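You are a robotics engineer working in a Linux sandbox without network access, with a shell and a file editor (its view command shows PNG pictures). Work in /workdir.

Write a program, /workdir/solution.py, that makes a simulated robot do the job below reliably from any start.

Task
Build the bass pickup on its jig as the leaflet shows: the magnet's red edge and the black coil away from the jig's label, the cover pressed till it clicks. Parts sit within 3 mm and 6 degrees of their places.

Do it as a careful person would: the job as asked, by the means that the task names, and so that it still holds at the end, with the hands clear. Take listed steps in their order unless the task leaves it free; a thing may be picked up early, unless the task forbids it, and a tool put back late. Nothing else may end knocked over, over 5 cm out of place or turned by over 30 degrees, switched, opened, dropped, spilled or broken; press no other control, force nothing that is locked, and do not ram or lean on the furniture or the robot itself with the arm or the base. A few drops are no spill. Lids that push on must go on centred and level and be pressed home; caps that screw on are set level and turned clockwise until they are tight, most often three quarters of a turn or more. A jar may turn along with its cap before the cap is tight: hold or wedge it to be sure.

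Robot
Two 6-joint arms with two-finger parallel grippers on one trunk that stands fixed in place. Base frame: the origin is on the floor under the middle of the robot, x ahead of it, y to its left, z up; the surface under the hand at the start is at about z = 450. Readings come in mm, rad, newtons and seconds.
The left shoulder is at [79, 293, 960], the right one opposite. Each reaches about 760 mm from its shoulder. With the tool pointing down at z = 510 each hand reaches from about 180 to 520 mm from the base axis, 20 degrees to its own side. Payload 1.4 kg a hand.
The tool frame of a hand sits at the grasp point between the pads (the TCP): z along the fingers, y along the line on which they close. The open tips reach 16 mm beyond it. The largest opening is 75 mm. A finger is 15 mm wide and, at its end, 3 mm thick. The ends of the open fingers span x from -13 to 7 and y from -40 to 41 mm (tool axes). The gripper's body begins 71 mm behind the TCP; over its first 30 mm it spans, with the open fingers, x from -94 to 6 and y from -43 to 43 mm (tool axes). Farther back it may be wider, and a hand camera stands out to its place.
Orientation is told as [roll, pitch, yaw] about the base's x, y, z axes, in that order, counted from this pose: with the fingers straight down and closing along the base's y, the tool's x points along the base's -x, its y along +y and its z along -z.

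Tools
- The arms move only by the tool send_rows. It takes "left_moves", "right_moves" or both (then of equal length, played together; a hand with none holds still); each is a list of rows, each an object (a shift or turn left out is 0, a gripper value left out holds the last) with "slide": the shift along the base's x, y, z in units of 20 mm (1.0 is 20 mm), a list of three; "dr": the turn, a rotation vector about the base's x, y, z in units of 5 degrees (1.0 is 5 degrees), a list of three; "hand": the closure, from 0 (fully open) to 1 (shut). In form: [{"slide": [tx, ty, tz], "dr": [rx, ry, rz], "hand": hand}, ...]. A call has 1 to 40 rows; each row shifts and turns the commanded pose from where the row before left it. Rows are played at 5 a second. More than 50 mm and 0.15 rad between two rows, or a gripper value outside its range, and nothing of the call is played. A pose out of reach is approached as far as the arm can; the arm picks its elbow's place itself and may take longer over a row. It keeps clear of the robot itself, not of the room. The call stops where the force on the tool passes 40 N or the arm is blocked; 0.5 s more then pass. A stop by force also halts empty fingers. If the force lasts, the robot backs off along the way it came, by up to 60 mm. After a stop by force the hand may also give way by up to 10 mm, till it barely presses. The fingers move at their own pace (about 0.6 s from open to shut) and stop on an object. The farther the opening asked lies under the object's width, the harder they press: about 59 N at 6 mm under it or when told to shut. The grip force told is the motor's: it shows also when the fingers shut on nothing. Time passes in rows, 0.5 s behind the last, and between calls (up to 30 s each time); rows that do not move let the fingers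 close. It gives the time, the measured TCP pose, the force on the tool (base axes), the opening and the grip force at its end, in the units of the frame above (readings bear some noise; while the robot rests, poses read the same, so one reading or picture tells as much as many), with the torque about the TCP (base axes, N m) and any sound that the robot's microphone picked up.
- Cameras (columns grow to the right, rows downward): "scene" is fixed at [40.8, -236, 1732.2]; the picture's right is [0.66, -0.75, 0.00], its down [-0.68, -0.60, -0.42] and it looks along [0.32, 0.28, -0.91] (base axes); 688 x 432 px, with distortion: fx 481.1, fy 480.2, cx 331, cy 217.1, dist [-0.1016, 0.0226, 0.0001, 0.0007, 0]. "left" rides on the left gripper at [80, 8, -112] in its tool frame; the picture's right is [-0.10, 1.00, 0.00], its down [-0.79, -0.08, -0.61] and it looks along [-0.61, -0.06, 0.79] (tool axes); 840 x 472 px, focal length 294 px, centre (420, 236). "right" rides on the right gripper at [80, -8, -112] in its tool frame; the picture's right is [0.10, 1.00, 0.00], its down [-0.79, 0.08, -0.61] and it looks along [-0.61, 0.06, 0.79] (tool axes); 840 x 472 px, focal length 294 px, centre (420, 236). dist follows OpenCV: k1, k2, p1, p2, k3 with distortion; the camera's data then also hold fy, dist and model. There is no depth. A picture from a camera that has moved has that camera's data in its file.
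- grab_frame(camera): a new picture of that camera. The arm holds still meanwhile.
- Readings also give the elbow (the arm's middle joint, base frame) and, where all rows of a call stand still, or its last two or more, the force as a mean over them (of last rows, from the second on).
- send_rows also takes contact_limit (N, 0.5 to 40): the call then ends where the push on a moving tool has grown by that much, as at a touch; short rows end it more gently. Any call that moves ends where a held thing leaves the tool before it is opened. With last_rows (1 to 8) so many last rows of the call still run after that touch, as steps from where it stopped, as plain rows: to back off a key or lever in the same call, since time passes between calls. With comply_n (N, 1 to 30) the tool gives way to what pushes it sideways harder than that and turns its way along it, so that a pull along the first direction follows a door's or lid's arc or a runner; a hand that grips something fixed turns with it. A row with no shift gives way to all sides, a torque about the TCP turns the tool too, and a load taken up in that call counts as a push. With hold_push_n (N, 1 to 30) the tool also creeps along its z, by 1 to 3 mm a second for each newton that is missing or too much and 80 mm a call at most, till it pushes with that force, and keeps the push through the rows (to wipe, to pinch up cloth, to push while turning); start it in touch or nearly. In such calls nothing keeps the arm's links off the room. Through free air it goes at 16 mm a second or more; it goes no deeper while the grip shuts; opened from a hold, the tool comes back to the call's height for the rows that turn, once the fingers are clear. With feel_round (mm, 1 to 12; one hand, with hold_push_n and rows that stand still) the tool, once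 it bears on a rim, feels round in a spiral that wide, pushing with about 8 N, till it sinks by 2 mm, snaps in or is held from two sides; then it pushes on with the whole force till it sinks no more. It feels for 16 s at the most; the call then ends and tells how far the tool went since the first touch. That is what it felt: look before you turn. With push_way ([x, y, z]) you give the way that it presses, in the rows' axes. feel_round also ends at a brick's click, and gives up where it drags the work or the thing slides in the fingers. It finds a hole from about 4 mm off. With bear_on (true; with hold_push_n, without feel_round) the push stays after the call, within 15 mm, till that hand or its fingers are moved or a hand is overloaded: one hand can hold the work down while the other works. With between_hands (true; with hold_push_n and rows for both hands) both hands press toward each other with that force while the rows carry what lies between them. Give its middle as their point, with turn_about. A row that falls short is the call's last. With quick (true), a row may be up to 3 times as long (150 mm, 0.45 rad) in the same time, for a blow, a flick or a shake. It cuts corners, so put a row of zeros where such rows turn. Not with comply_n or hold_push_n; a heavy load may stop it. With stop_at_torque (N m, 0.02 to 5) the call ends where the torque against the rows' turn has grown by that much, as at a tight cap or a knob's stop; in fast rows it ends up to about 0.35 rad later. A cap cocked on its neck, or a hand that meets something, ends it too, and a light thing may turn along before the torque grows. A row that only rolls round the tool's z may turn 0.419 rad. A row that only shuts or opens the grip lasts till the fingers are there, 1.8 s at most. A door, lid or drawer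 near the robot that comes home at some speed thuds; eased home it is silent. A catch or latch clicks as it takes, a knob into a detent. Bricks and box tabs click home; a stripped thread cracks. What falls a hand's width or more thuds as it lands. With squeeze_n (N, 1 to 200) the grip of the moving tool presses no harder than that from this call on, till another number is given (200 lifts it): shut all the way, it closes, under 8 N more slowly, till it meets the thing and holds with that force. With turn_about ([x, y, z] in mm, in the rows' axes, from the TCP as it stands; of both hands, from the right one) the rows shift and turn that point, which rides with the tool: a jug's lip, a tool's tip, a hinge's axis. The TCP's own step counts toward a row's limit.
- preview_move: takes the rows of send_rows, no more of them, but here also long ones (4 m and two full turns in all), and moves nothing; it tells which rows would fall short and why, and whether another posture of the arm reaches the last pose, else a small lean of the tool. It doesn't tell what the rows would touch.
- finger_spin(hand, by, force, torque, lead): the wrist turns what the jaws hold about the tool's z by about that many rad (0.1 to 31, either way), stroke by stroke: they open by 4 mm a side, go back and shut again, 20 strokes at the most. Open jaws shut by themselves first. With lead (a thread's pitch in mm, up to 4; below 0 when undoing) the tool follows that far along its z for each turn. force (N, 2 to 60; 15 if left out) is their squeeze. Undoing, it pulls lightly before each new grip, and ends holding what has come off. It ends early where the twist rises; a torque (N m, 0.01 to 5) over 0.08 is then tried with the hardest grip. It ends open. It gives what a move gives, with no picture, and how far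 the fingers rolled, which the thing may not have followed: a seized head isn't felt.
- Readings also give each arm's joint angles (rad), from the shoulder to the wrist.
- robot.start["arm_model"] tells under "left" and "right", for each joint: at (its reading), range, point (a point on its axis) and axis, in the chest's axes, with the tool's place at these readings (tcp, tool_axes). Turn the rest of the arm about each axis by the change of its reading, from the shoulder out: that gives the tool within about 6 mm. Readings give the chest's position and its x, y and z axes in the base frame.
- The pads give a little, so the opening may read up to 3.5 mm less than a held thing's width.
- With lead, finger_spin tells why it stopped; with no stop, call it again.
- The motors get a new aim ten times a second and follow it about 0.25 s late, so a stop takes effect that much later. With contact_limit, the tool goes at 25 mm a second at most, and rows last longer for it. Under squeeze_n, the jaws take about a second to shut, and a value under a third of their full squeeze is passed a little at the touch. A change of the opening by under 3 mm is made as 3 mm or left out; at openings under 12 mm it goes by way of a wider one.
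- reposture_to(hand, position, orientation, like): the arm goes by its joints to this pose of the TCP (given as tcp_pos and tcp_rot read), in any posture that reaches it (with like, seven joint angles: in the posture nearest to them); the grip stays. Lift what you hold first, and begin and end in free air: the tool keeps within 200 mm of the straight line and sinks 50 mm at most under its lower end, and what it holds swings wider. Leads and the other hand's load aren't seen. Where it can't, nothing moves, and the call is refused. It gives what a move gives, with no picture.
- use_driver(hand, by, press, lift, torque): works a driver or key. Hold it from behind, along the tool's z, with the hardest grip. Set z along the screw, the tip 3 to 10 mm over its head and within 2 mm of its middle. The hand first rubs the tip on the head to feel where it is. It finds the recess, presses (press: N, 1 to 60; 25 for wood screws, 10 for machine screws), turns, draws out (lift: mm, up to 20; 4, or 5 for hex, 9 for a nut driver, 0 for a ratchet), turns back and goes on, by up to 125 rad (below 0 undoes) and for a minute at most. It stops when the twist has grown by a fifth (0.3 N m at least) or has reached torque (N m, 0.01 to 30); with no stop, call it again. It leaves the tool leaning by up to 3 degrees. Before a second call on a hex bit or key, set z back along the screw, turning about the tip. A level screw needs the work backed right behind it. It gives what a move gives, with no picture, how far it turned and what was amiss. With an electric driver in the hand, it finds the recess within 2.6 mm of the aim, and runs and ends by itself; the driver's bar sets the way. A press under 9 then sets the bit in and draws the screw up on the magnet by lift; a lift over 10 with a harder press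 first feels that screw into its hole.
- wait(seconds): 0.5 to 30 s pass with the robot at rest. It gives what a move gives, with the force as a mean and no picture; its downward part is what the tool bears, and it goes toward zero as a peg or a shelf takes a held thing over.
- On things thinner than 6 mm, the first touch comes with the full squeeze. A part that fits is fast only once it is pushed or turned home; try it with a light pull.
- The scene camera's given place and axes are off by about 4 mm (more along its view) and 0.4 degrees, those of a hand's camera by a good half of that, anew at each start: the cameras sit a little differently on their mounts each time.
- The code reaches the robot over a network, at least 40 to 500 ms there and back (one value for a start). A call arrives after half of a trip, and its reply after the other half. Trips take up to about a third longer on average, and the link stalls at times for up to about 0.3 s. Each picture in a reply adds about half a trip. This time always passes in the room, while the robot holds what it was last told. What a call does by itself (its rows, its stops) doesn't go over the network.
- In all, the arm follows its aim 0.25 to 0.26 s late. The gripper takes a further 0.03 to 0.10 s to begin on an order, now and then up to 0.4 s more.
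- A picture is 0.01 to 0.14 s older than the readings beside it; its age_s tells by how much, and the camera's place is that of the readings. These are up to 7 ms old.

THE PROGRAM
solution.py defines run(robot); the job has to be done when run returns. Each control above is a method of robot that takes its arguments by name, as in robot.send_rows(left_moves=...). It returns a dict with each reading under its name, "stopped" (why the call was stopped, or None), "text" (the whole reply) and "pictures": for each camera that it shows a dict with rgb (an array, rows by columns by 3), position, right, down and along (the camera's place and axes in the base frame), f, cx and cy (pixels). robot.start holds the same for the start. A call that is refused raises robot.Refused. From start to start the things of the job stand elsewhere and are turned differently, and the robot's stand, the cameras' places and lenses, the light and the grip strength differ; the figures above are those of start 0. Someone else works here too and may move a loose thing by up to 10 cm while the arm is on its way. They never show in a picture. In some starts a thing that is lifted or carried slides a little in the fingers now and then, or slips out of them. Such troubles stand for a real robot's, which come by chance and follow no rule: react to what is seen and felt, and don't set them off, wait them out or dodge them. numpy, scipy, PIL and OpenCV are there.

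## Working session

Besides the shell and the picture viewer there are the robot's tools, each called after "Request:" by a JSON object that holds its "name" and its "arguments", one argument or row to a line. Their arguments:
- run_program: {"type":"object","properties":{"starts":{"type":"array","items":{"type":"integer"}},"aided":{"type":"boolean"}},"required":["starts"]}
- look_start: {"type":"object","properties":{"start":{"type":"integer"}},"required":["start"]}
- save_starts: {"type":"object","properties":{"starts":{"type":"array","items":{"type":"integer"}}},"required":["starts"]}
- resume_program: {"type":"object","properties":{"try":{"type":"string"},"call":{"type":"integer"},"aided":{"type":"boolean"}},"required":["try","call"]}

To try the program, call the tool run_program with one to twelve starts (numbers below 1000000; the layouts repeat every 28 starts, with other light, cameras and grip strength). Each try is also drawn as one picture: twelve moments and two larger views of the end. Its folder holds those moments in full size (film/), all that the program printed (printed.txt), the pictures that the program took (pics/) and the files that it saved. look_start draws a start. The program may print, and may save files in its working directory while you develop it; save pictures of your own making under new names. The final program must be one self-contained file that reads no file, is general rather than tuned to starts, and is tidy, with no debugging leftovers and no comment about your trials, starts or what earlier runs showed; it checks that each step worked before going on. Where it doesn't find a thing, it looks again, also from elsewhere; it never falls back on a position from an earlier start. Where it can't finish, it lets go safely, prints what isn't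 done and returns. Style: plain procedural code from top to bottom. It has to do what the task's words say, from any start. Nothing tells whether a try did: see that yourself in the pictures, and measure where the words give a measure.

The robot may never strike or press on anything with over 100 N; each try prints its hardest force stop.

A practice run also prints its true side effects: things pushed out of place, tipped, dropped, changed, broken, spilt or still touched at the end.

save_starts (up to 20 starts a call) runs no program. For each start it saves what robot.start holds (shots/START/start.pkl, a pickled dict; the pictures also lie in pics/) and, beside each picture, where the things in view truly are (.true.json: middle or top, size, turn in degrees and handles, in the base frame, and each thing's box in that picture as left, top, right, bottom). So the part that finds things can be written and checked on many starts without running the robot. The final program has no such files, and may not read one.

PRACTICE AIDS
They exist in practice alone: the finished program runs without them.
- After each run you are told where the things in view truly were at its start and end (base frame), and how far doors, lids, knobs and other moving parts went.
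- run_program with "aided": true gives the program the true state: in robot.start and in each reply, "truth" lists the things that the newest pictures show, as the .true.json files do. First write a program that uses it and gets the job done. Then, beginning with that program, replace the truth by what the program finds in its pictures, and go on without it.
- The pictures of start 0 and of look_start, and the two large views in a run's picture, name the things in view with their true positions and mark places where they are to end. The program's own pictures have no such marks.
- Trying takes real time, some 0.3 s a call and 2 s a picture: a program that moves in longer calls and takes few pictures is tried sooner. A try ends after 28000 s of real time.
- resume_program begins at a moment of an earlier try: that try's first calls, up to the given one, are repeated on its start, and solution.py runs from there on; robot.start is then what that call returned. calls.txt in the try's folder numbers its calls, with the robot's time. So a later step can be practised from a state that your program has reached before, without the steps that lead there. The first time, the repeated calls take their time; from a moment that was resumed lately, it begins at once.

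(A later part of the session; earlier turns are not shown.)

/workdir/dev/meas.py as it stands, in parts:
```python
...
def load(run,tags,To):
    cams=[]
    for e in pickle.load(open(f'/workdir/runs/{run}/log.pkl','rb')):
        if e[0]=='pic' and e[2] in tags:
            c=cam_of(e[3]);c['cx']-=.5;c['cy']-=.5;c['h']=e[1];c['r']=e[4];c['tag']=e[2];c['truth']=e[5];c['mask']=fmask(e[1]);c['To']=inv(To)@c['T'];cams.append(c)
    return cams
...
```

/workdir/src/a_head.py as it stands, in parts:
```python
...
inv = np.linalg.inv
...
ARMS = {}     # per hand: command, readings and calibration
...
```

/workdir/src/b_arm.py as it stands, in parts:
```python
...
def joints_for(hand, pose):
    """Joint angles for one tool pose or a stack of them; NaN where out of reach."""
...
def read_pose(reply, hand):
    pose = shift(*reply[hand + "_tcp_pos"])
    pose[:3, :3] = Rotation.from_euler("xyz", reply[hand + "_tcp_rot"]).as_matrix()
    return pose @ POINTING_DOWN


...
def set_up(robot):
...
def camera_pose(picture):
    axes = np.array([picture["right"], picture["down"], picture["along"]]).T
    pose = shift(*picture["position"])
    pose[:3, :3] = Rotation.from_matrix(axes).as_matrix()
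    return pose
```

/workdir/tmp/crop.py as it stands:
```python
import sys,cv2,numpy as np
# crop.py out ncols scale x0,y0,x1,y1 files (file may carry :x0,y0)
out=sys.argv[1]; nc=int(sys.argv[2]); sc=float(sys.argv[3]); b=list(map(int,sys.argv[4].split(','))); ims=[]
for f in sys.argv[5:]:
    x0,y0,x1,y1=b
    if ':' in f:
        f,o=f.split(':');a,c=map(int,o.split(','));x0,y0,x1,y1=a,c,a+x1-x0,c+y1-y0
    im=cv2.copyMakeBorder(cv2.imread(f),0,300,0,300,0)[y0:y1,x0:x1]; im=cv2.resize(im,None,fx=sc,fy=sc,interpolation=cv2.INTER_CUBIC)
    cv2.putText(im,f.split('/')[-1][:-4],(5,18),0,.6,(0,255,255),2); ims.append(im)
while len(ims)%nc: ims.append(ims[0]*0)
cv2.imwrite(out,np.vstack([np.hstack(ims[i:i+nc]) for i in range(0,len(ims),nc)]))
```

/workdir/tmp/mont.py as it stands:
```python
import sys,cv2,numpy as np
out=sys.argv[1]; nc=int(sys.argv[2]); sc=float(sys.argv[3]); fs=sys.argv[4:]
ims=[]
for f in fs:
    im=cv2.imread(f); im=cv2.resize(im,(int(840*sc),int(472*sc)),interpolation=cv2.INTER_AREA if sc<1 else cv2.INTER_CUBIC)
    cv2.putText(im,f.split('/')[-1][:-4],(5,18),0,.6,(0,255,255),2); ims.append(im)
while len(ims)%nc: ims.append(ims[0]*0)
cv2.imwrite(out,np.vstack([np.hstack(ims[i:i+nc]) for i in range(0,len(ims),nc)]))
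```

View /workdir/tmp/a.png

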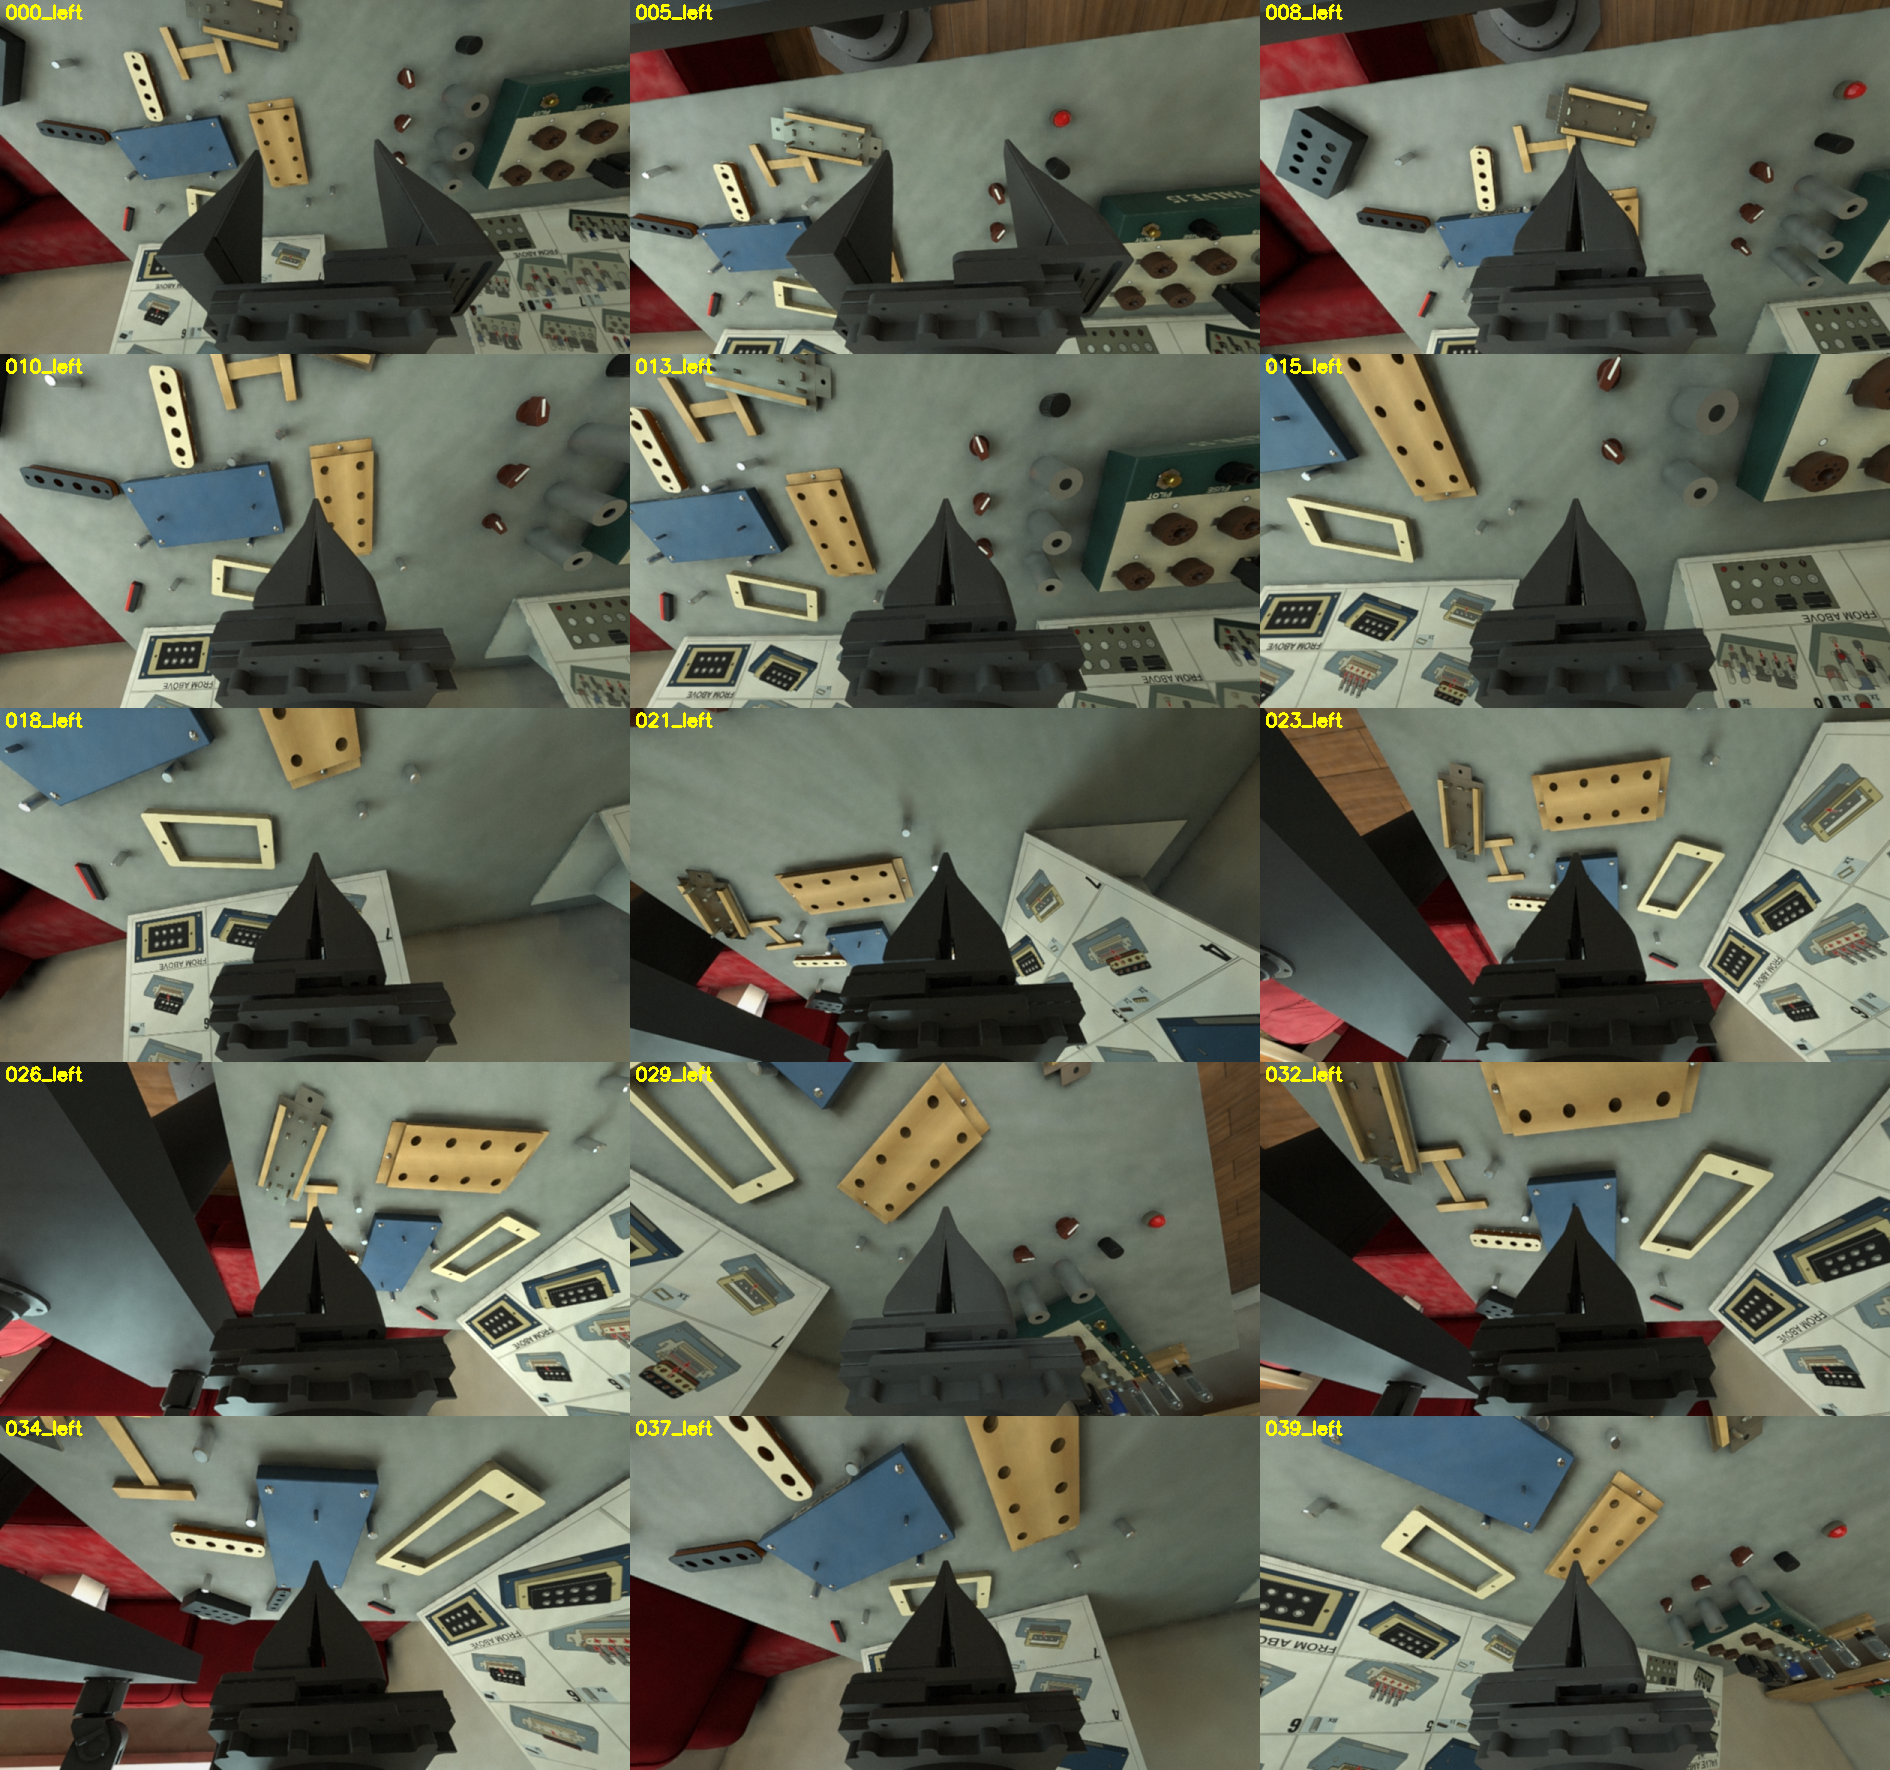

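```bash
cd /workdir && cat > tmp/t.py <<'E'
import pickle,numpy as np
np.set_printoptions(precision=1,suppress=True,linewidth=170)
out,st,cams=pickle.load(open('runs/010_start0/survey.pkl','rb'))
for o in out:
    h=o['hand'];r=o['reply']
    print(h,o['tag'],np.degrees(o['q']),np.degrees(o['cmd']-o['q']),r[h+'_wrist_force'],r[h+'_tcp_pos'])
print(out[6]['reply']['text'])
print(out[6]['truth'][:2])
E
python tmp/t.py
```

```text
left 0 [ -5.9   7.1 122.8  58.6  88.9  -5.9] [-0.4 -0.4 -0.1 -0.4  0.6 -0.2] [0.6, 1.0, -0.3] [258.7, 271.8, 880.1]
left 1 [-39.8  21.6 103.7  61.1  84.7 -39.3] [ 0.4  0.2 -0.5 -0.2  0.6  0.3] [-1.1, 0.3, -0.3] [257.3, 80.8, 881.1]
left 2 [-29.5  38.6  76.3  67.7  88.6 -29.6] [ 0.2 -0.5  0.4 -0.2  0.2  0.5] [-2.8, 0.8, -0.4] [381.6, 89.8, 880.4]
left 3 [-1.8 28.  93.7 63.2 90.1 -2. ] [ 0.4 -0.  -0.4  0.2  0.2  0.7] [-1.5, -0.5, -0.8] [379.5, 289.7, 879.9]
left 4 [-1.5 53.3 51.6 74.9 90.1 -1.3] [ 0.4 -0.2  0.3 -0.3  0.3  0.4] [2.7, -0.4, 1.1] [500.6, 289.0, 872.1]
left 5 [-22.3  55.3  47.3  62.8  92.8 -11.8] [ 0.4 -0.9  1.5 -1.1  0.7  0.4] [4.2, -2.6, 1.8] [530.4, 107.5, 871.9]
left 6 [-11.4  64.7  31.8  76.8  85.2  78.3] [ 0.3 -0.6  1.   5.   0.2  0.7] [-10.9, 1.8, -2.0] [583.3, 225.4, 862.5]
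left 7 [-31.1  33.1  75.5  69.8  89.8  58.9] [0.4 0.8 0.5 0.  0.6 0.7] [2.1, -1.4, 1.7] [422.0, 126.7, 919.0]
left 8 [-38.4   7.1 118.3  46.9  83.5  41. ] [ 0.1  0.1  0.6 -0.8  0.2  0.5] [1.4, -0.7, 1.2] [291.4, 130.1, 884.4]
left 9 [-16.2  34.   85.8  60.4  89.9 -71.1] [ 0.2 -0.1 -0.7  0.2  0.5  0.3] [-3.8, 1.2, -0.8] [428.1, 150.6, 869.1]
left 10 [-34.6  41.9  75.8  56.5  81.9  54.8] [ 0.2 -0.1 -0.2  0.   0.2  0.6] [1.1, -0.8, 0.7] [430.3, 60.4, 851.2]
left 11 [-33.1  32.8  95.8  30.5  68.9  43. ] [ 0.6 -0.3  0.3 -0.8 -0.1  0.5] [-0.5, 0.4, 0.1] [418.2, 29.6, 840.6]
left 12 [-36.   34.1  89.9  36.9  95.3 -15.2] [-0.2 -0.2 -0.1 -0.2  0.6  0. ] [0.3, 0.0, -0.7] [420.8, 42.0, 850.3]
left 13 [-37.1  36.1  78.9  61.7 104.5 -76.8] [-0.2 -0.1 -0.6  0.4  0.5  0. ] [-4.0, 3.1, -0.8] [400.7, 42.0, 878.8]
right 0 [  7.    7.2 122.7  58.8  89.1   6.3] [-0.5 -0.5 -0.  -0.5  0.4  0.3] [0.0, -0.1, -2.0] [257.7, -268.5, 880.0]
right 1 [ 39.4  21.7 104.1  60.9  84.7  38.4] [ 0.3  0.1 -0.9 -0.   0.6  1.1] [-1.7, -1.0, -1.4] [256.9, -82.9, 879.5]
right 2 [29.2 37.7 77.9 67.1 88.1 29.4] [ 0.3  0.4 -1.2  0.4  0.8  0.3] [-2.9, -1.6, -1.2] [377.4, -90.9, 880.1]
right 3 [ 1.2 28.1 93.2 63.4 89.8  1.9] [ 0.5 -0.1  0.1 -0.   0.5 -0.1] [0.2, -0.1, 0.4] [381.2, -290.8, 881.2]
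right 4 [ 1.3 53.3 51.6 74.9 89.7  1.1] [ 0.1 -0.2  0.4 -0.3  0.7  0.3] [-5.9, 0.1, -1.2] [501.0, -288.4, 872.6]
right 5 [22.7 54.  49.8 61.2 92.7 11.3] [-0.5  0.4 -0.9  0.5  0.7  0.6] [-3.4, -0.8, 0.0] [527.7, -105.0, 871.9]
right 6 [ 11.2  63.9  33.   81.8  85.5 -78.3] [ 0.1  0.1 -0.1  0.  -0.  -0.1] [-3.2, -1.3, -0.3] [560.5, -230.4, 863.1]
right 7 [ 31.1  34.9  74.6  70.3  89.6 -59.6] [-0.2 -1.   1.4 -0.5  0.8  0.6] [2.7, 0.8, 0.6] [422.3, -125.2, 910.7]
right 8 [ 38.4   7.2 118.8  46.   83.5 -41.5] [ 0.1 -0.1  0.1  0.1  0.3  0.6] [-0.9, -1.3, 0.6] [291.5, -129.2, 881.6]
right 9 [16.2 34.1 85.5 60.8 89.7 70.6] [ 0.1 -0.1 -0.3 -0.2  0.7  0.8] [-0.5, 0.0, -1.1] [427.6, -149.3, 870.3]
right 10 [ 34.5  42.   75.3  56.7  81.9 -54.5] [ 0.2 -0.2  0.3 -0.1  0.2 -0.2] [1.2, 0.2, 0.4] [431.1, -59.1, 852.1]
right 11 [ 32.9  33.1  95.9  30.1  69.  -43.7] [-0.2 -0.6  0.2 -0.4 -0.2  0.7] [3.2, 0.7, 0.1] [419.7, -30.0, 838.3]
right 12 [36.4 34.  90.  37.  95.  15.1] [ 0.2 -0.2 -0.1 -0.3  0.9  0.7] [-0.2, -0.7, -0.7] [418.4, -39.5, 850.4]
right 13 [ 37.6  35.9  78.7  62.1 104.3  76.8] [ 0.   0.  -0.4 -0.1  0.7  0.5] [0.8, -0.6, -1.2] [398.1, -39.5, 881.0]
time_s: 30.1
left_tcp_pos: [583.3, 225.4, 862.5]
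left_tcp_rot: [0.096, -0.103, -1.574]
left_wrist_force: [-10.9, 1.8, -2.0]
left_wrist_torque: [-0.08, -0.42, 0.05]
left_opening: 0.0
left_grasp_force: 29.7
left_joint angles: [0.197, 1.127, 0.0, 0.555, 1.344, 1.489, -1.368]
left_elbow: [314.1, 248.9, 1072.8]
right_tcp_pos: [257.3, -417.3, 974.8]
right_tcp_rot: [-0.012, -0.009, 0.002]
right_wrist_force: [-0.5, 0.3, 0.7]
right_wrist_torque: [-0.05, 0.05, 0.04]
right_opening: 75.0
right_grasp_force: 0.1
right_joint angles: [-0.447, -0.028, 0.0, 1.871, 1.285, 1.578, -0.449]
right_elbow: [72.2, -306.0, 1224.0]
left joints allow a turn about the tool's z of: [0.524, -0.175]
chest position: [0.1, 0.1, 960.1]
chest axes: [[1.0, 0.0, 0.0], [0.0, 1.0, 0.0], [0.0, 0.0, 1.0]]
[{'name': 'base plate', 'centre': [266.0, 125.0, 755.0], 'size': [128.0, 56.0, 19.0], 'yaw': 70.0, 'tilt': 5, 'foot_top_z': [739.0, 770.0]}, {'name': 'bar magnet', 'centre': [562.0, -219.0, 744.0], 'size': [72.0, 13.0, 8.0], 'yaw': 142.0, 'tilt': 0, 'foot_top_z': [740.0, 748.0]}]
```

View /workdir/runs/010_start0/film.png

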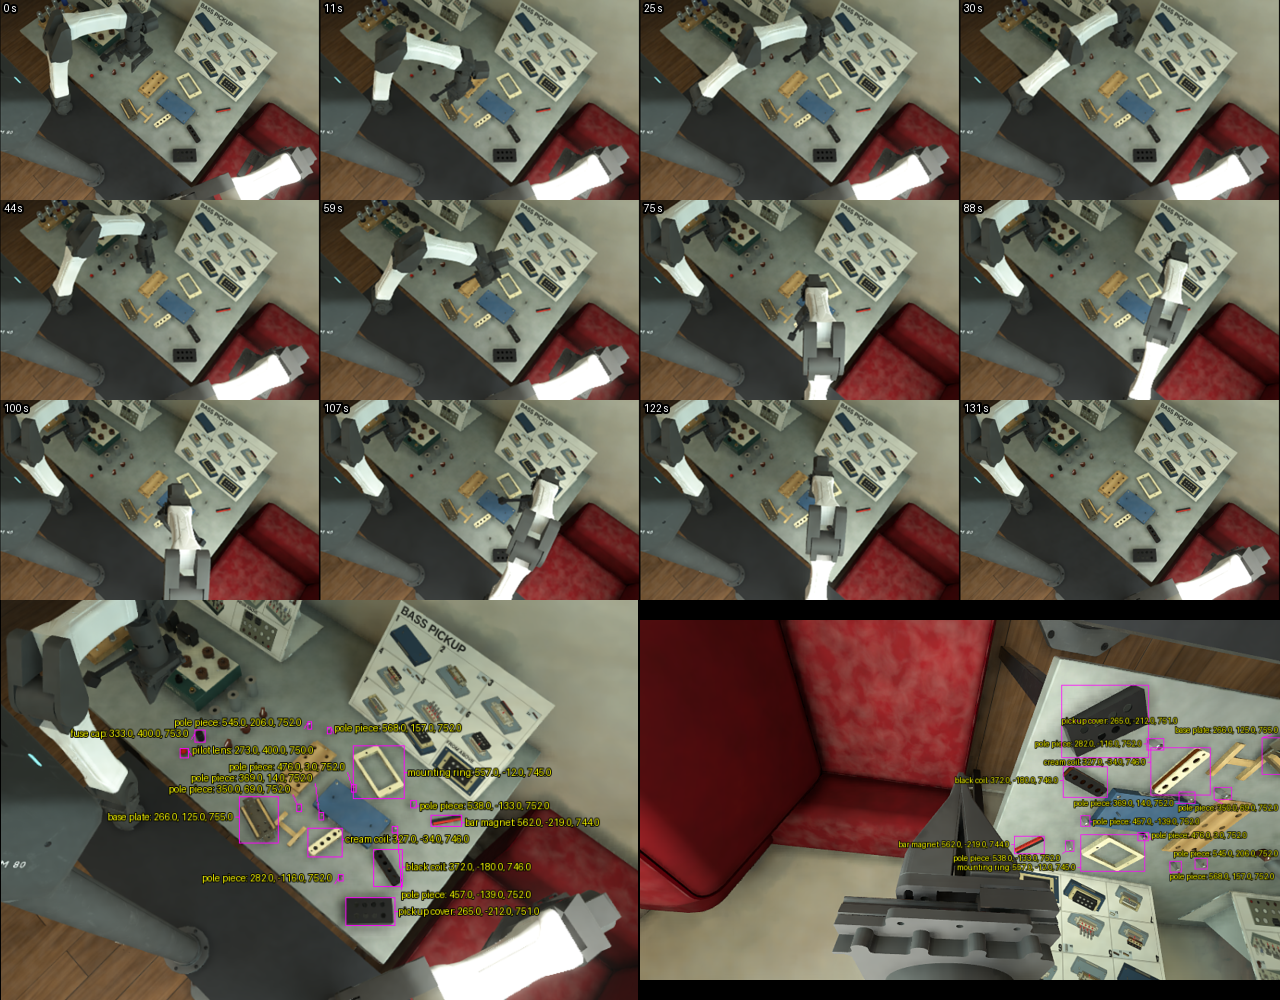

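```bash
cd /workdir && cat > tmp/t.py <<'E'
import pickle,numpy as np
np.set_printoptions(precision=1,suppress=True,linewidth=170)
out,st,cams=pickle.load(open('runs/010_start0/survey.pkl','rb'))
for o in out:
    h=o['hand'];r=o['reply']
    print(h,o['tag'],np.degrees(o['q']),[l for l in r['text'].split('\n') if 'allow' in l or 'short' in l],r['stopped'])
print(out[0]['reply'].keys())
E
python tmp/t.py; ls runs/010_start0/film; python tmp/crop.py tmp/a.png 2 2 150,0,650,300 runs/010_start0/film/*0[34]*.png
```

```text
left 0 [ -5.9   7.1 122.8  58.6  88.9  -5.9] ["left joints allow a turn about the tool's z of: [2.269, -2.094]"] None
left 1 [-39.8  21.6 103.7  61.1  84.7 -39.3] ["left joints allow a turn about the tool's z of: [2.793, -1.396]"] None
left 2 [-29.5  38.6  76.3  67.7  88.6 -29.6] ["left joints allow a turn about the tool's z of: [2.618, -1.571]"] None
left 3 [-1.8 28.  93.7 63.2 90.1 -2. ] ["left joints allow a turn about the tool's z of: [2.094, -2.094]"] None
left 4 [-1.5 53.3 51.6 74.9 90.1 -1.3] ["left joints allow a turn about the tool's z of: [2.094, -2.094]"] None
left 5 [-22.3  55.3  47.3  62.8  92.8 -11.8] ["left joints allow a turn about the tool's z of: [2.269, -1.92]"] None
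left 6 [-11.4  64.7  31.8  76.8  85.2  78.3] ["left joints allow a turn about the tool's z of: [0.524, -0.175]"] None
left 7 [-31.1  33.1  75.5  69.8  89.8  58.9] ["left joints allow a turn about the tool's z of: [0.873, -3.142]"] None
left 8 [-38.4   7.1 118.3  46.9  83.5  41. ] ["left joints allow a turn about the tool's z of: [1.222, -2.967]"] None
left 9 [-16.2  34.   85.8  60.4  89.9 -71.1] ["left joints allow a turn about the tool's z of: [3.491, -0.698]"] None
left 10 [-34.6  41.9  75.8  56.5  81.9  54.8] ["left joints allow a turn about the tool's z of: [1.047, -3.142]"] None
left 11 [-33.1  32.8  95.8  30.5  68.9  43. ] ["left joints allow a turn about the tool's z of: [1.222, -2.967]"] None
left 12 [-36.   34.1  89.9  36.9  95.3 -15.2] ["left joints allow a turn about the tool's z of: [2.443, -1.745]"] None
left 13 [-37.1  36.1  78.9  61.7 104.5 -76.8] ["left joints allow a turn about the tool's z of: [3.491, -0.698]"] None
right 0 [  7.    7.2 122.7  58.8  89.1   6.3] ["right joints allow a turn about the tool's z of: [2.094, -2.269]"] None
right 1 [ 39.4  21.7 104.1  60.9  84.7  38.4] ["right joints allow a turn about the tool's z of: [1.396, -2.793]"] None
right 2 [29.2 37.7 77.9 67.1 88.1 29.4] ["right joints allow a turn about the tool's z of: [1.571, -2.618]"] None
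right 3 [ 1.2 28.1 93.2 63.4 89.8  1.9] ["right joints allow a turn about the tool's z of: [2.094, -2.094]"] None
right 4 [ 1.3 53.3 51.6 74.9 89.7  1.1] ["right joints allow a turn about the tool's z of: [2.094, -2.094]"] None
right 5 [22.7 54.  49.8 61.2 92.7 11.3] ["right joints allow a turn about the tool's z of: [1.92, -2.269]"] None
right 6 [ 11.2  63.9  33.   81.8  85.5 -78.3] ["right joints allow a turn about the tool's z of: [0.175, -0.524]"] None
right 7 [ 31.1  34.9  74.6  70.3  89.6 -59.6] ["right joints allow a turn about the tool's z of: [3.142, -0.873]"] None
right 8 [ 38.4   7.2 118.8  46.   83.5 -41.5] ["right joints allow a turn about the tool's z of: [2.967, -1.222]"] None
right 9 [16.2 34.1 85.5 60.8 89.7 70.6] ["right joints allow a turn about the tool's z of: [0.698, -3.491]"] None
right 10 [ 34.5  42.   75.3  56.7  81.9 -54.5] ["right joints allow a turn about the tool's z of: [3.142, -1.047]"] None
right 11 [ 32.9  33.1  95.9  30.1  69.  -43.7] ["right joints allow a turn about the tool's z of: [2.967, -1.222]"] None
right 12 [36.4 34.  90.  37.  95.  15.1] ["right joints allow a turn about the tool's z of: [1.745, -2.443]"] None
right 13 [ 37.6  35.9  78.7  62.1 104.3  76.8] ["right joints allow a turn about the tool's z of: [0.698, -3.491]"] None
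dict_keys(['stopped', 'text', 'time_s', 'left_tcp_pos', 'left_tcp_rot', 'left_wrist_force', 'left_wrist_torque', 'left_opening', 'left_grasp_force', 'left_joint angles', 'left_elbow', 'right_tcp_pos', 'right_tcp_rot', 'right_wrist_force', 'right_wrist_torque', 'right_opening', 'right_grasp_force', 'right_joint angles', 'right_elbow', "left joints allow a turn about the tool's z of", 'chest position', 'chest axes'])
00_0s.png
01_11s.png
02_25s.png
03_30s.png
04_44s.png
05_59s.png
06_75s.png
07_88s.png
08_100s.png
09_107s.png
10_122s.png
11_131s.png
```

View /workdir/tmp/a.png

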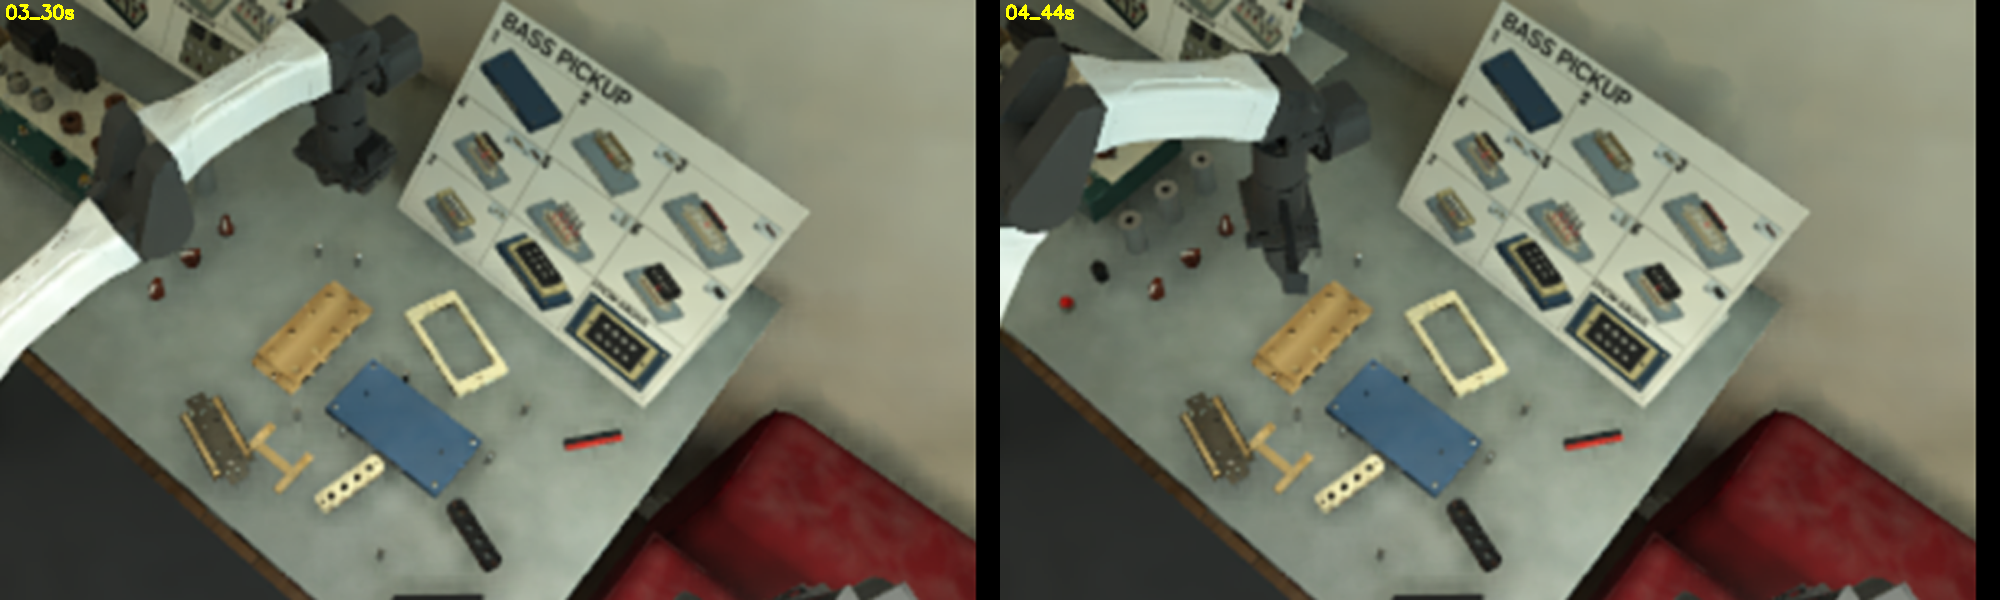

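Request:
{"name": "run_program", "arguments": {
  "starts": [1,16,21,12],
  "aided": true
}}

```text
start 1: the program ran to its end; ended at 136 s after 60 calls; force stops 0; side effects: none; picture: runs/011_start1/film.png
truly, at the start (base frame, mm): base plate middle [364.0, 235.0, 749.0], turned 171.0 degrees; bar magnet middle [524.0, -215.0, 744.0], turned -86.0 degrees; black coil middle [357.0, -118.0, 746.0], turned -69.0 degrees; cream coil middle [589.0, -257.0, 746.0], turned -133.0 degrees; pole piece middle [585.0, -75.0, 752.0], turned 163.0 degrees; pole piece middle [332.0, 133.0, 752.0], turned -44.0 degrees; pole piece middle [328.0, 36.0, 752.0], turned 87.0 degrees; pole piece middle [424.0, -154.0, 752.0], turned 101.0 degrees; pole piece middle [330.0, -1.0, 752.0], turned 24.0 degrees; pole piece middle [239.0, -178.0, 752.0], turned -137.0 degrees; pole piece middle [540.0, -64.0, 752.0], turned 72.0 degrees; pole piece middle [545.0, 117.0, 745.0], turned 90.0 degrees; mounting ring middle [556.0, 17.0, 745.0], turned -2.0 degrees; pickup cover middle [283.0, -98.0, 751.0], turned -86.0 degrees; pointer knob middle [362.0, 327.0, 749.0], turned -70.0 degrees; pointer knob middle [428.0, 327.0, 749.0], turned -125.0 degrees
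truly, at the end (base frame, mm): base plate middle [364.0, 235.0, 749.0], turned 171.0 degrees; bar magnet middle [524.0, -215.0, 744.0], turned -86.0 degrees; black coil middle [357.0, -118.0, 746.0], turned -69.0 degrees; cream coil middle [589.0, -257.0, 746.0], turned -133.0 degrees; pole piece middle [585.0, -75.0, 752.0], turned 163.0 degrees; pole piece middle [332.0, 133.0, 752.0], turned -44.0 degrees; pole piece middle [328.0, 36.0, 752.0], turned 87.0 degrees; pole piece middle [424.0, -154.0, 752.0], turned 101.0 degrees; pole piece middle [330.0, -1.0, 752.0], turned 24.0 degrees; pole piece middle [239.0, -178.0, 752.0], turned -137.0 degrees; pole piece middle [540.0, -64.0, 752.0], turned 72.0 degrees; pole piece middle [545.0, 117.0, 745.0], turned 90.0 degrees; mounting ring middle [556.0, 17.0, 745.0], turned -2.0 degrees; pickup cover middle [283.0, -98.0, 751.0], turned -86.0 degrees; pilot lens middle [273.0, 400.0, 750.0], turned -90.0 degrees; fuse cap middle [333.0, 400.0, 753.0], turned -90.0 degrees
left 1 [-0.3 -0.5  1.2 -0.7 -0.2 -0.2] ["left joints allow a turn about the tool's z of: [2.793, -1.396]"]
left 4 [ 0.2  0.5 -1.7  0.9  0.   0.5] ["left joints allow a turn about the tool's z of: [2.094, -2.094]"]
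left 5 [-0.4 -0.1  1.6 -0.5 -0.2  0. ] ["left joints allow a turn about the tool's z of: [2.269, -1.92]"]
left 6 [-0.3  0.4 -1.5  0.   0.3 -0.4] ["left joints allow a turn about the tool's z of: [0.524, -0.175]"]
right 5 [ 0.3 -1.1  1.9 -1.5 -0.  -0. ] ["right joints allow a turn about the tool's z of: [1.92, -2.269]"]
right 6 [ 0.3  0.3 -1.6  0.6 -0.   0.2] ["right joints allow a turn about the tool's z of: [0.175, -0.524]"]
right 7 [ 0.1 -0.4  1.5 -1.1  0.1  0.1] ["right joints allow a turn about the tool's z of: [3.142, -0.873]"]

start 16: the program ran to its end; ended at 117 s after 60 calls; force stops 0; side effects: none; picture: runs/011_start16/film.png
truly, at the start (base frame, mm): base plate middle [305.0, 63.0, 757.0], turned -87.0 degrees; bar magnet middle [635.0, -60.0, 744.0], turned -94.0 degrees; black coil middle [332.0, -227.0, 746.0], turned -154.0 degrees; cream coil middle [429.0, -217.0, 746.0], turned 83.0 degrees; pole piece middle [469.0, 56.0, 752.0], turned 145.0 degrees; pole piece middle [370.0, 73.0, 752.0], turned 2.0 degrees; pole piece middle [456.0, 234.0, 752.0], turned 149.0 degrees; pole piece middle [645.0, 11.0, 752.0], turned -76.0 degrees; pole piece middle [330.0, 201.0, 752.0], turned -126.0 degrees; pole piece middle [494.0, -256.0, 752.0], turned -168.0 degrees; pole piece middle [352.0, 106.0, 745.0], turned 92.0 degrees; pole piece middle [303.0, 215.0, 752.0], turned -89.0 degrees; mounting ring middle [541.0, 8.0, 745.0], turned -101.0 degrees; pickup cover middle [278.0, -125.0, 751.0], turned 142.0 degrees; pilot lens middle [273.0, 400.0, 750.0], turned -90.0 degrees; fuse cap middle [333.0, 400.0, 753.0], turned -90.0 degrees
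truly, at the end (base frame, mm): base plate middle [305.0, 63.0, 757.0], turned -87.0 degrees; bar magnet middle [635.0, -60.0, 744.0], turned -94.0 degrees; black coil middle [332.0, -227.0, 746.0], turned -154.0 degrees; cream coil middle [429.0, -217.0, 746.0], turned 83.0 degrees; pole piece middle [469.0, 56.0, 752.0], turned 145.0 degrees; pole piece middle [370.0, 73.0, 752.0], turned 2.0 degrees; pole piece middle [456.0, 234.0, 752.0], turned 149.0 degrees; pole piece middle [645.0, 11.0, 752.0], turned -76.0 degrees; pole piece middle [330.0, 201.0, 752.0], turned -126.0 degrees; pole piece middle [494.0, -256.0, 752.0], turned -168.0 degrees; pole piece middle [352.0, 106.0, 745.0], turned 92.0 degrees; pole piece middle [303.0, 215.0, 752.0], turned -89.0 degrees; mounting ring middle [541.0, 8.0, 745.0], turned -101.0 degrees; pickup cover middle [278.0, -125.0, 751.0], turned 142.0 degrees; pilot lens middle [273.0, 400.0, 750.0], turned -90.0 degrees; fuse cap middle [333.0, 400.0, 753.0], turned -90.0 degrees
left 6 [ 0.1  1.1 -1.3 -1.3  0.1 -0.3] ["left joints allow a turn about the tool's z of: [0.524, -0.175]"]

start 21: the program ran to its end; ended at 114 s after 60 calls; force stops 0; side effects: none; picture: runs/011_start21/film.png
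truly, at the start (base frame, mm): base plate middle [277.0, 21.0, 749.0], turned -90.0 degrees; bar magnet middle [441.0, -160.0, 744.0], turned -109.0 degrees; black coil middle [585.0, -187.0, 746.0], turned 157.0 degrees; cream coil middle [499.0, -197.0, 746.0], turned -88.0 degrees; pole piece middle [641.0, -91.0, 752.0], turned 154.0 degrees; pole piece middle [357.0, 72.0, 749.0], turned 4.0 degrees; pole piece middle [467.0, 220.0, 752.0], turned 38.0 degrees; pole piece middle [598.0, 37.0, 752.0], turned 46.0 degrees; pole piece middle [517.0, 206.0, 752.0], turned 172.0 degrees; pole piece middle [341.0, -63.0, 752.0], turned 180.0 degrees; pole piece middle [394.0, 275.0, 752.0], turned -156.0 degrees; pole piece middle [388.0, 53.0, 752.0], turned -139.0 degrees; mounting ring middle [563.0, -58.0, 745.0], turned -89.0 degrees; pickup cover middle [346.0, -152.0, 751.0], turned -168.0 degrees; pointer knob middle [412.0, 326.0, 749.0], turned -70.0 degrees; pointer knob middle [478.0, 327.0, 749.0], turned -125.0 degrees
truly, at the end (base frame, mm): base plate middle [277.0, 21.0, 749.0], turned -90.0 degrees; bar magnet middle [441.0, -160.0, 744.0], turned -109.0 degrees; black coil middle [585.0, -187.0, 746.0], turned 157.0 degrees; cream coil middle [499.0, -197.0, 746.0], turned -88.0 degrees; pole piece middle [641.0, -91.0, 752.0], turned 154.0 degrees; pole piece middle [357.0, 72.0, 749.0], turned 4.0 degrees; pole piece middle [467.0, 220.0, 752.0], turned 38.0 degrees; pole piece middle [598.0, 37.0, 752.0], turned 46.0 degrees; pole piece middle [517.0, 206.0, 752.0], turned 172.0 degrees; pole piece middle [341.0, -63.0, 752.0], turned 180.0 degrees; pole piece middle [394.0, 275.0, 752.0], turned -156.0 degrees; pole piece middle [388.0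, 53.0, 752.0], turned -139.0 degrees; mounting ring middle [563.0, -58.0, 745.0], turned -89.0 degrees; pickup cover middle [346.0, -152.0, 751.0], turned -168.0 degrees; pilot lens middle [323.0, 400.0, 750.0], turned -90.0 degrees; fuse cap middle [383.0, 400.0, 753.0], turned -90.0 degrees
right 6 [-0.   0.4 -1.5  0.6  0.2  0.6] ["right joints allow a turn about the tool's z of: [0.175, -0.524]"]

start 12: the program ran to its end; ended at 130 s after 60 calls; force stops 0; side effects: none; picture: runs/011_start12/film.png
truly, at the start (base frame, mm): base plate middle [357.0, 107.0, 756.0], turned 93.0 degrees; bar magnet middle [531.0, 59.0, 744.0], turned 81.0 degrees; black coil middle [659.0, -157.0, 746.0], turned 103.0 degrees; cream coil middle [492.0, -114.0, 746.0], turned -91.0 degrees; pole piece middle [455.0, 271.0, 752.0], turned -150.0 degrees; pole piece middle [290.0, 96.0, 752.0], turned -130.0 degrees; pole piece middle [496.0, 320.0, 752.0], turned -177.0 degrees; pole piece middle [421.0, 261.0, 756.0], turned 174.0 degrees; pole piece middle [393.0, 15.0, 752.0], turned 154.0 degrees; pole piece middle [570.0, 169.0, 752.0], turned 158.0 degrees; pole piece middle [575.0, 115.0, 752.0], turned -9.0 degrees; pole piece middle [427.0, 320.0, 752.0], turned 176.0 degrees; mounting ring middle [609.0, 1.0, 745.0], turned -91.0 degrees; pickup cover middle [344.0, -82.0, 751.0], turned 91.0 degrees; pointer knob middle [412.0, 427.0, 749.0], turned -70.0 degrees; pointer knob middle [478.0, 428.0, 749.0], turned -125.0 degrees
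truly, at the end (base frame, mm): base plate middle [357.0, 107.0, 756.0], turned 93.0 degrees; bar magnet middle [531.0, 59.0, 744.0], turned 81.0 degrees; black coil middle [659.0, -157.0, 746.0], turned 103.0 degrees; cream coil middle [492.0, -114.0, 746.0], turned -91.0 degrees; pole piece middle [455.0, 271.0, 752.0], turned -150.0 degrees; pole piece middle [290.0, 96.0, 752.0], turned -130.0 degrees; pole piece middle [496.0, 320.0, 752.0], turned -177.0 degrees; pole piece middle [421.0, 261.0, 756.0], turned 174.0 degrees; pole piece middle [393.0, 15.0, 752.0], turned 154.0 degrees; pole piece middle [570.0, 169.0, 752.0], turned 158.0 degrees; pole piece middle [575.0, 115.0, 752.0], turned -9.0 degrees; pole piece middle [427.0, 320.0, 752.0], turned 176.0 degrees; mounting ring middle [609.0, 1.0, 745.0], turned -91.0 degrees; pickup cover middle [344.0, -82.0, 751.0], turned 91.0 degrees; pilot lens middle [323.0, 500.0, 750.0], turned -90.0 degrees; fuse cap middle [383.0, 500.0, 753.0], turned -90.0 degrees
```

```bash
cd /workdir && cat > dev/lib.py <<'E'
# dev: loads src parts into one namespace
import glob,pickle,sys,time,os
def load_src(ns,upto='z'):
    for f in sorted(glob.glob('/workdir/src/*.py')):
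        if os.path.basename(f)[0]<=upto: exec(compile(open(f).read(),f,'exec'),ns)
load_src(globals())
np.set_printoptions(precision=2,suppress=True,linewidth=170)
class FakeRobot: pass
def load_survey(run):
    out,st,cams=pickle.load(open(f'/workdir/runs/{run}/survey.pkl','rb'))
    r=FakeRobot();r.start=dict(st,pictures=cams);set_up(r)
    for o in out: o['pic']['rgb']=cv2.imdecode(o['pic']['rgb'],1)
    return out
E
cat > tmp/t.py <<'E'
import sys;sys.path.insert(0,'dev')
from lib import *
out=load_survey('010_start0')
for o in out[:14]:
    h=o['hand'];T=camera_pose(o['pic'])@inv(ARMS[h]['mount'])
    print(o['tag'],np.degrees(joints_for(h,T)-joints_for(h,read_pose(o['reply'],h))),o['pic'].get('age_s'))
E
python tmp/t.py; python tmp/mont.py tmp/a.png 2 1 runs/010_start0/pics/021_left.png runs/011_start1/pics/021_left.png
```

```text
0 [-0.02 -0.06  0.06  0.01 -0.03  0.01] 0.105
1 [-0.05  0.03 -0.04 -0.01  0.06 -0.09] 0.086
2 [ 0.04 -0.   -0.07  0.06 -0.03  0.02] 0.085
3 [ 0.02  0.06 -0.14  0.12  0.06  0.01] 0.083
4 [-0.   -0.14  0.14 -0.12  0.02 -0.01] 0.08
5 [-0.02 -0.07  0.09 -0.02  0.07 -0.02] 0.101
6 [-0.09  0.52 -2.07  0.63 -0.13 -0.06] 0.076
7 [-0.1   0.26 -0.12  0.27 -0.13 -0.08] 0.094
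8 [-0.12  0.19 -0.3   0.09 -0.01 -0.14] 0.102
9 [-0.03 -0.13  0.14  0.02  0.09 -0.05] 0.098
10 [-0.05  0.25 -0.59  0.34 -0.12 -0.04] 0.099
11 [-0.02  0.14 -0.27  0.08 -0.11 -0.06] 0.098
12 [ 0.01  0.04 -0.14  0.08  0.04 -0.  ] 0.078
13 [-0.03 -0.08  0.01  0.12  0.09 -0.04] 0.078
```

View /workdir/tmp/a.png

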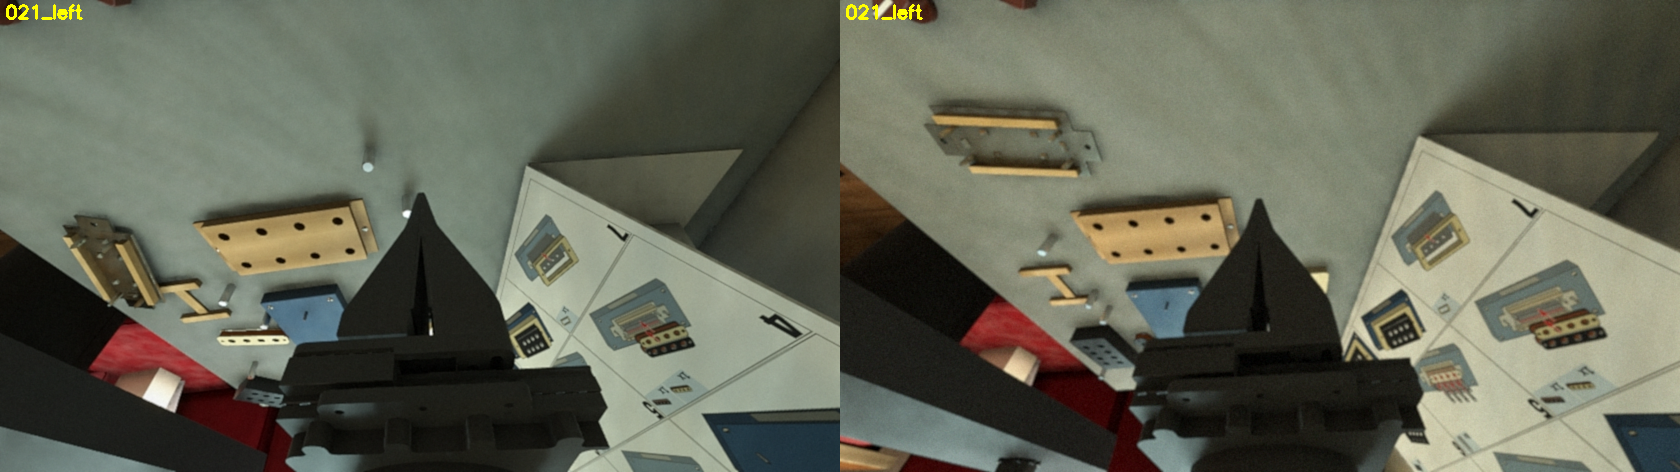

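```bash
cd /workdir && cat > tmp/t.py <<'E'
import sys;sys.path.insert(0,'dev')
from lib import *
for run in ['010_start0','011_start1','011_start16','011_start21','011_start12']:
  out=load_survey(run);D=[]
  for o in out:
    h=o['hand'];T=camera_pose(o['pic'])@inv(ARMS[h]['mount'])
    D.append(np.degrees(joints_for(h,T)-joints_for(h,read_pose(o['reply'],h))))
  D=np.array(D);print(run,D[:14].std(0),D[14:].std(0));print('  J3',D[:,2])
print(out[0]['pic'].keys(),{k:v for k,v in out[0]['pic'].items() if k!='rgb'})
E
python tmp/t.py
```

```text
010_start0 [0.04 0.18 0.54 0.18 0.08 0.04] [0.07 0.14 0.24 0.16 0.07 0.08]
  J3 [ 0.06 -0.04 -0.07 -0.14  0.14  0.09 -2.07 -0.12 -0.3   0.14 -0.59 -0.27 -0.14  0.01 -0.03 -0.04 -0.03  0.11  0.27  0.24 -0.47  0.15  0.17 -0.53  0.11  0.21  0.09 -0.28]
011_start1 [0.07 0.37 0.7  0.37 0.04 0.07] [0.08 0.22 0.42 0.22 0.04 0.08]
  J3 [ 0.03 -0.01 -0.13 -0.03 -0.14 -0.18 -2.77 -0.64 -0.35  0.18 -0.62 -0.46 -0.19  0.01  0.   -0.09 -0.06 -0.02 -0.15 -0.06 -1.61 -0.53 -0.15 -0.16 -0.75 -0.29 -0.13 -0.1 ]
011_start16 [0.06 0.14 0.24 0.15 0.11 0.08] [0.06 0.06 0.16 0.1  0.08 0.05]
  J3 [ 0.08 -0.09 -0.04  0.02 -0.23 -0.46 -0.41 -0.34 -0.29  0.43 -0.31 -0.34 -0.24  0.18 -0.01 -0.13 -0.   -0.01 -0.14  0.03  0.44  0.31  0.09 -0.17  0.11  0.1   0.16 -0.05]
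011_start21 [0.1  0.24 0.43 0.29 0.08 0.12] [0.03 0.06 0.14 0.14 0.07 0.04]
  J3 [ 0.03 -0.07 -0.05 -0.12 -0.06 -0.03  1.65  0.29  0.14  0.26  0.25  0.23 -0.02  0.11  0.11  0.17  0.18  0.29  0.54  0.32  0.39  0.27  0.21  0.06  0.36  0.08  0.14  0.06]
011_start12 [0.09 0.33 0.6  0.33 0.05 0.11] [0.05 0.23 0.45 0.22 0.06 0.08]
  J3 [ 0.02  0.08  0.19 -0.02 -0.12 -0.04 -2.27 -0.45 -0.3   0.06 -0.55 -0.46  0.04  0.    0.07 -0.02 -0.02  0.08 -0.1   0.07 -1.71 -0.54 -0.2   0.09 -0.25 -0.21  0.01  0.03]
dict_keys(['position', 'right', 'down', 'along', 'f', 'cx', 'cy', 'age_s', 'rgb']) {'position': array([ 198.5,  277.9, 1001.3]), 'right': array([ 0.1 ,  1.  , -0.01]), 'down': array([ 0.87, -0.08,  0.48]), 'along': array([ 0.48, -0.06, -0.87]), 'f': 293.5, 'cx': 420.0, 'cy': 236.0, 'age_s': 0.107}
```

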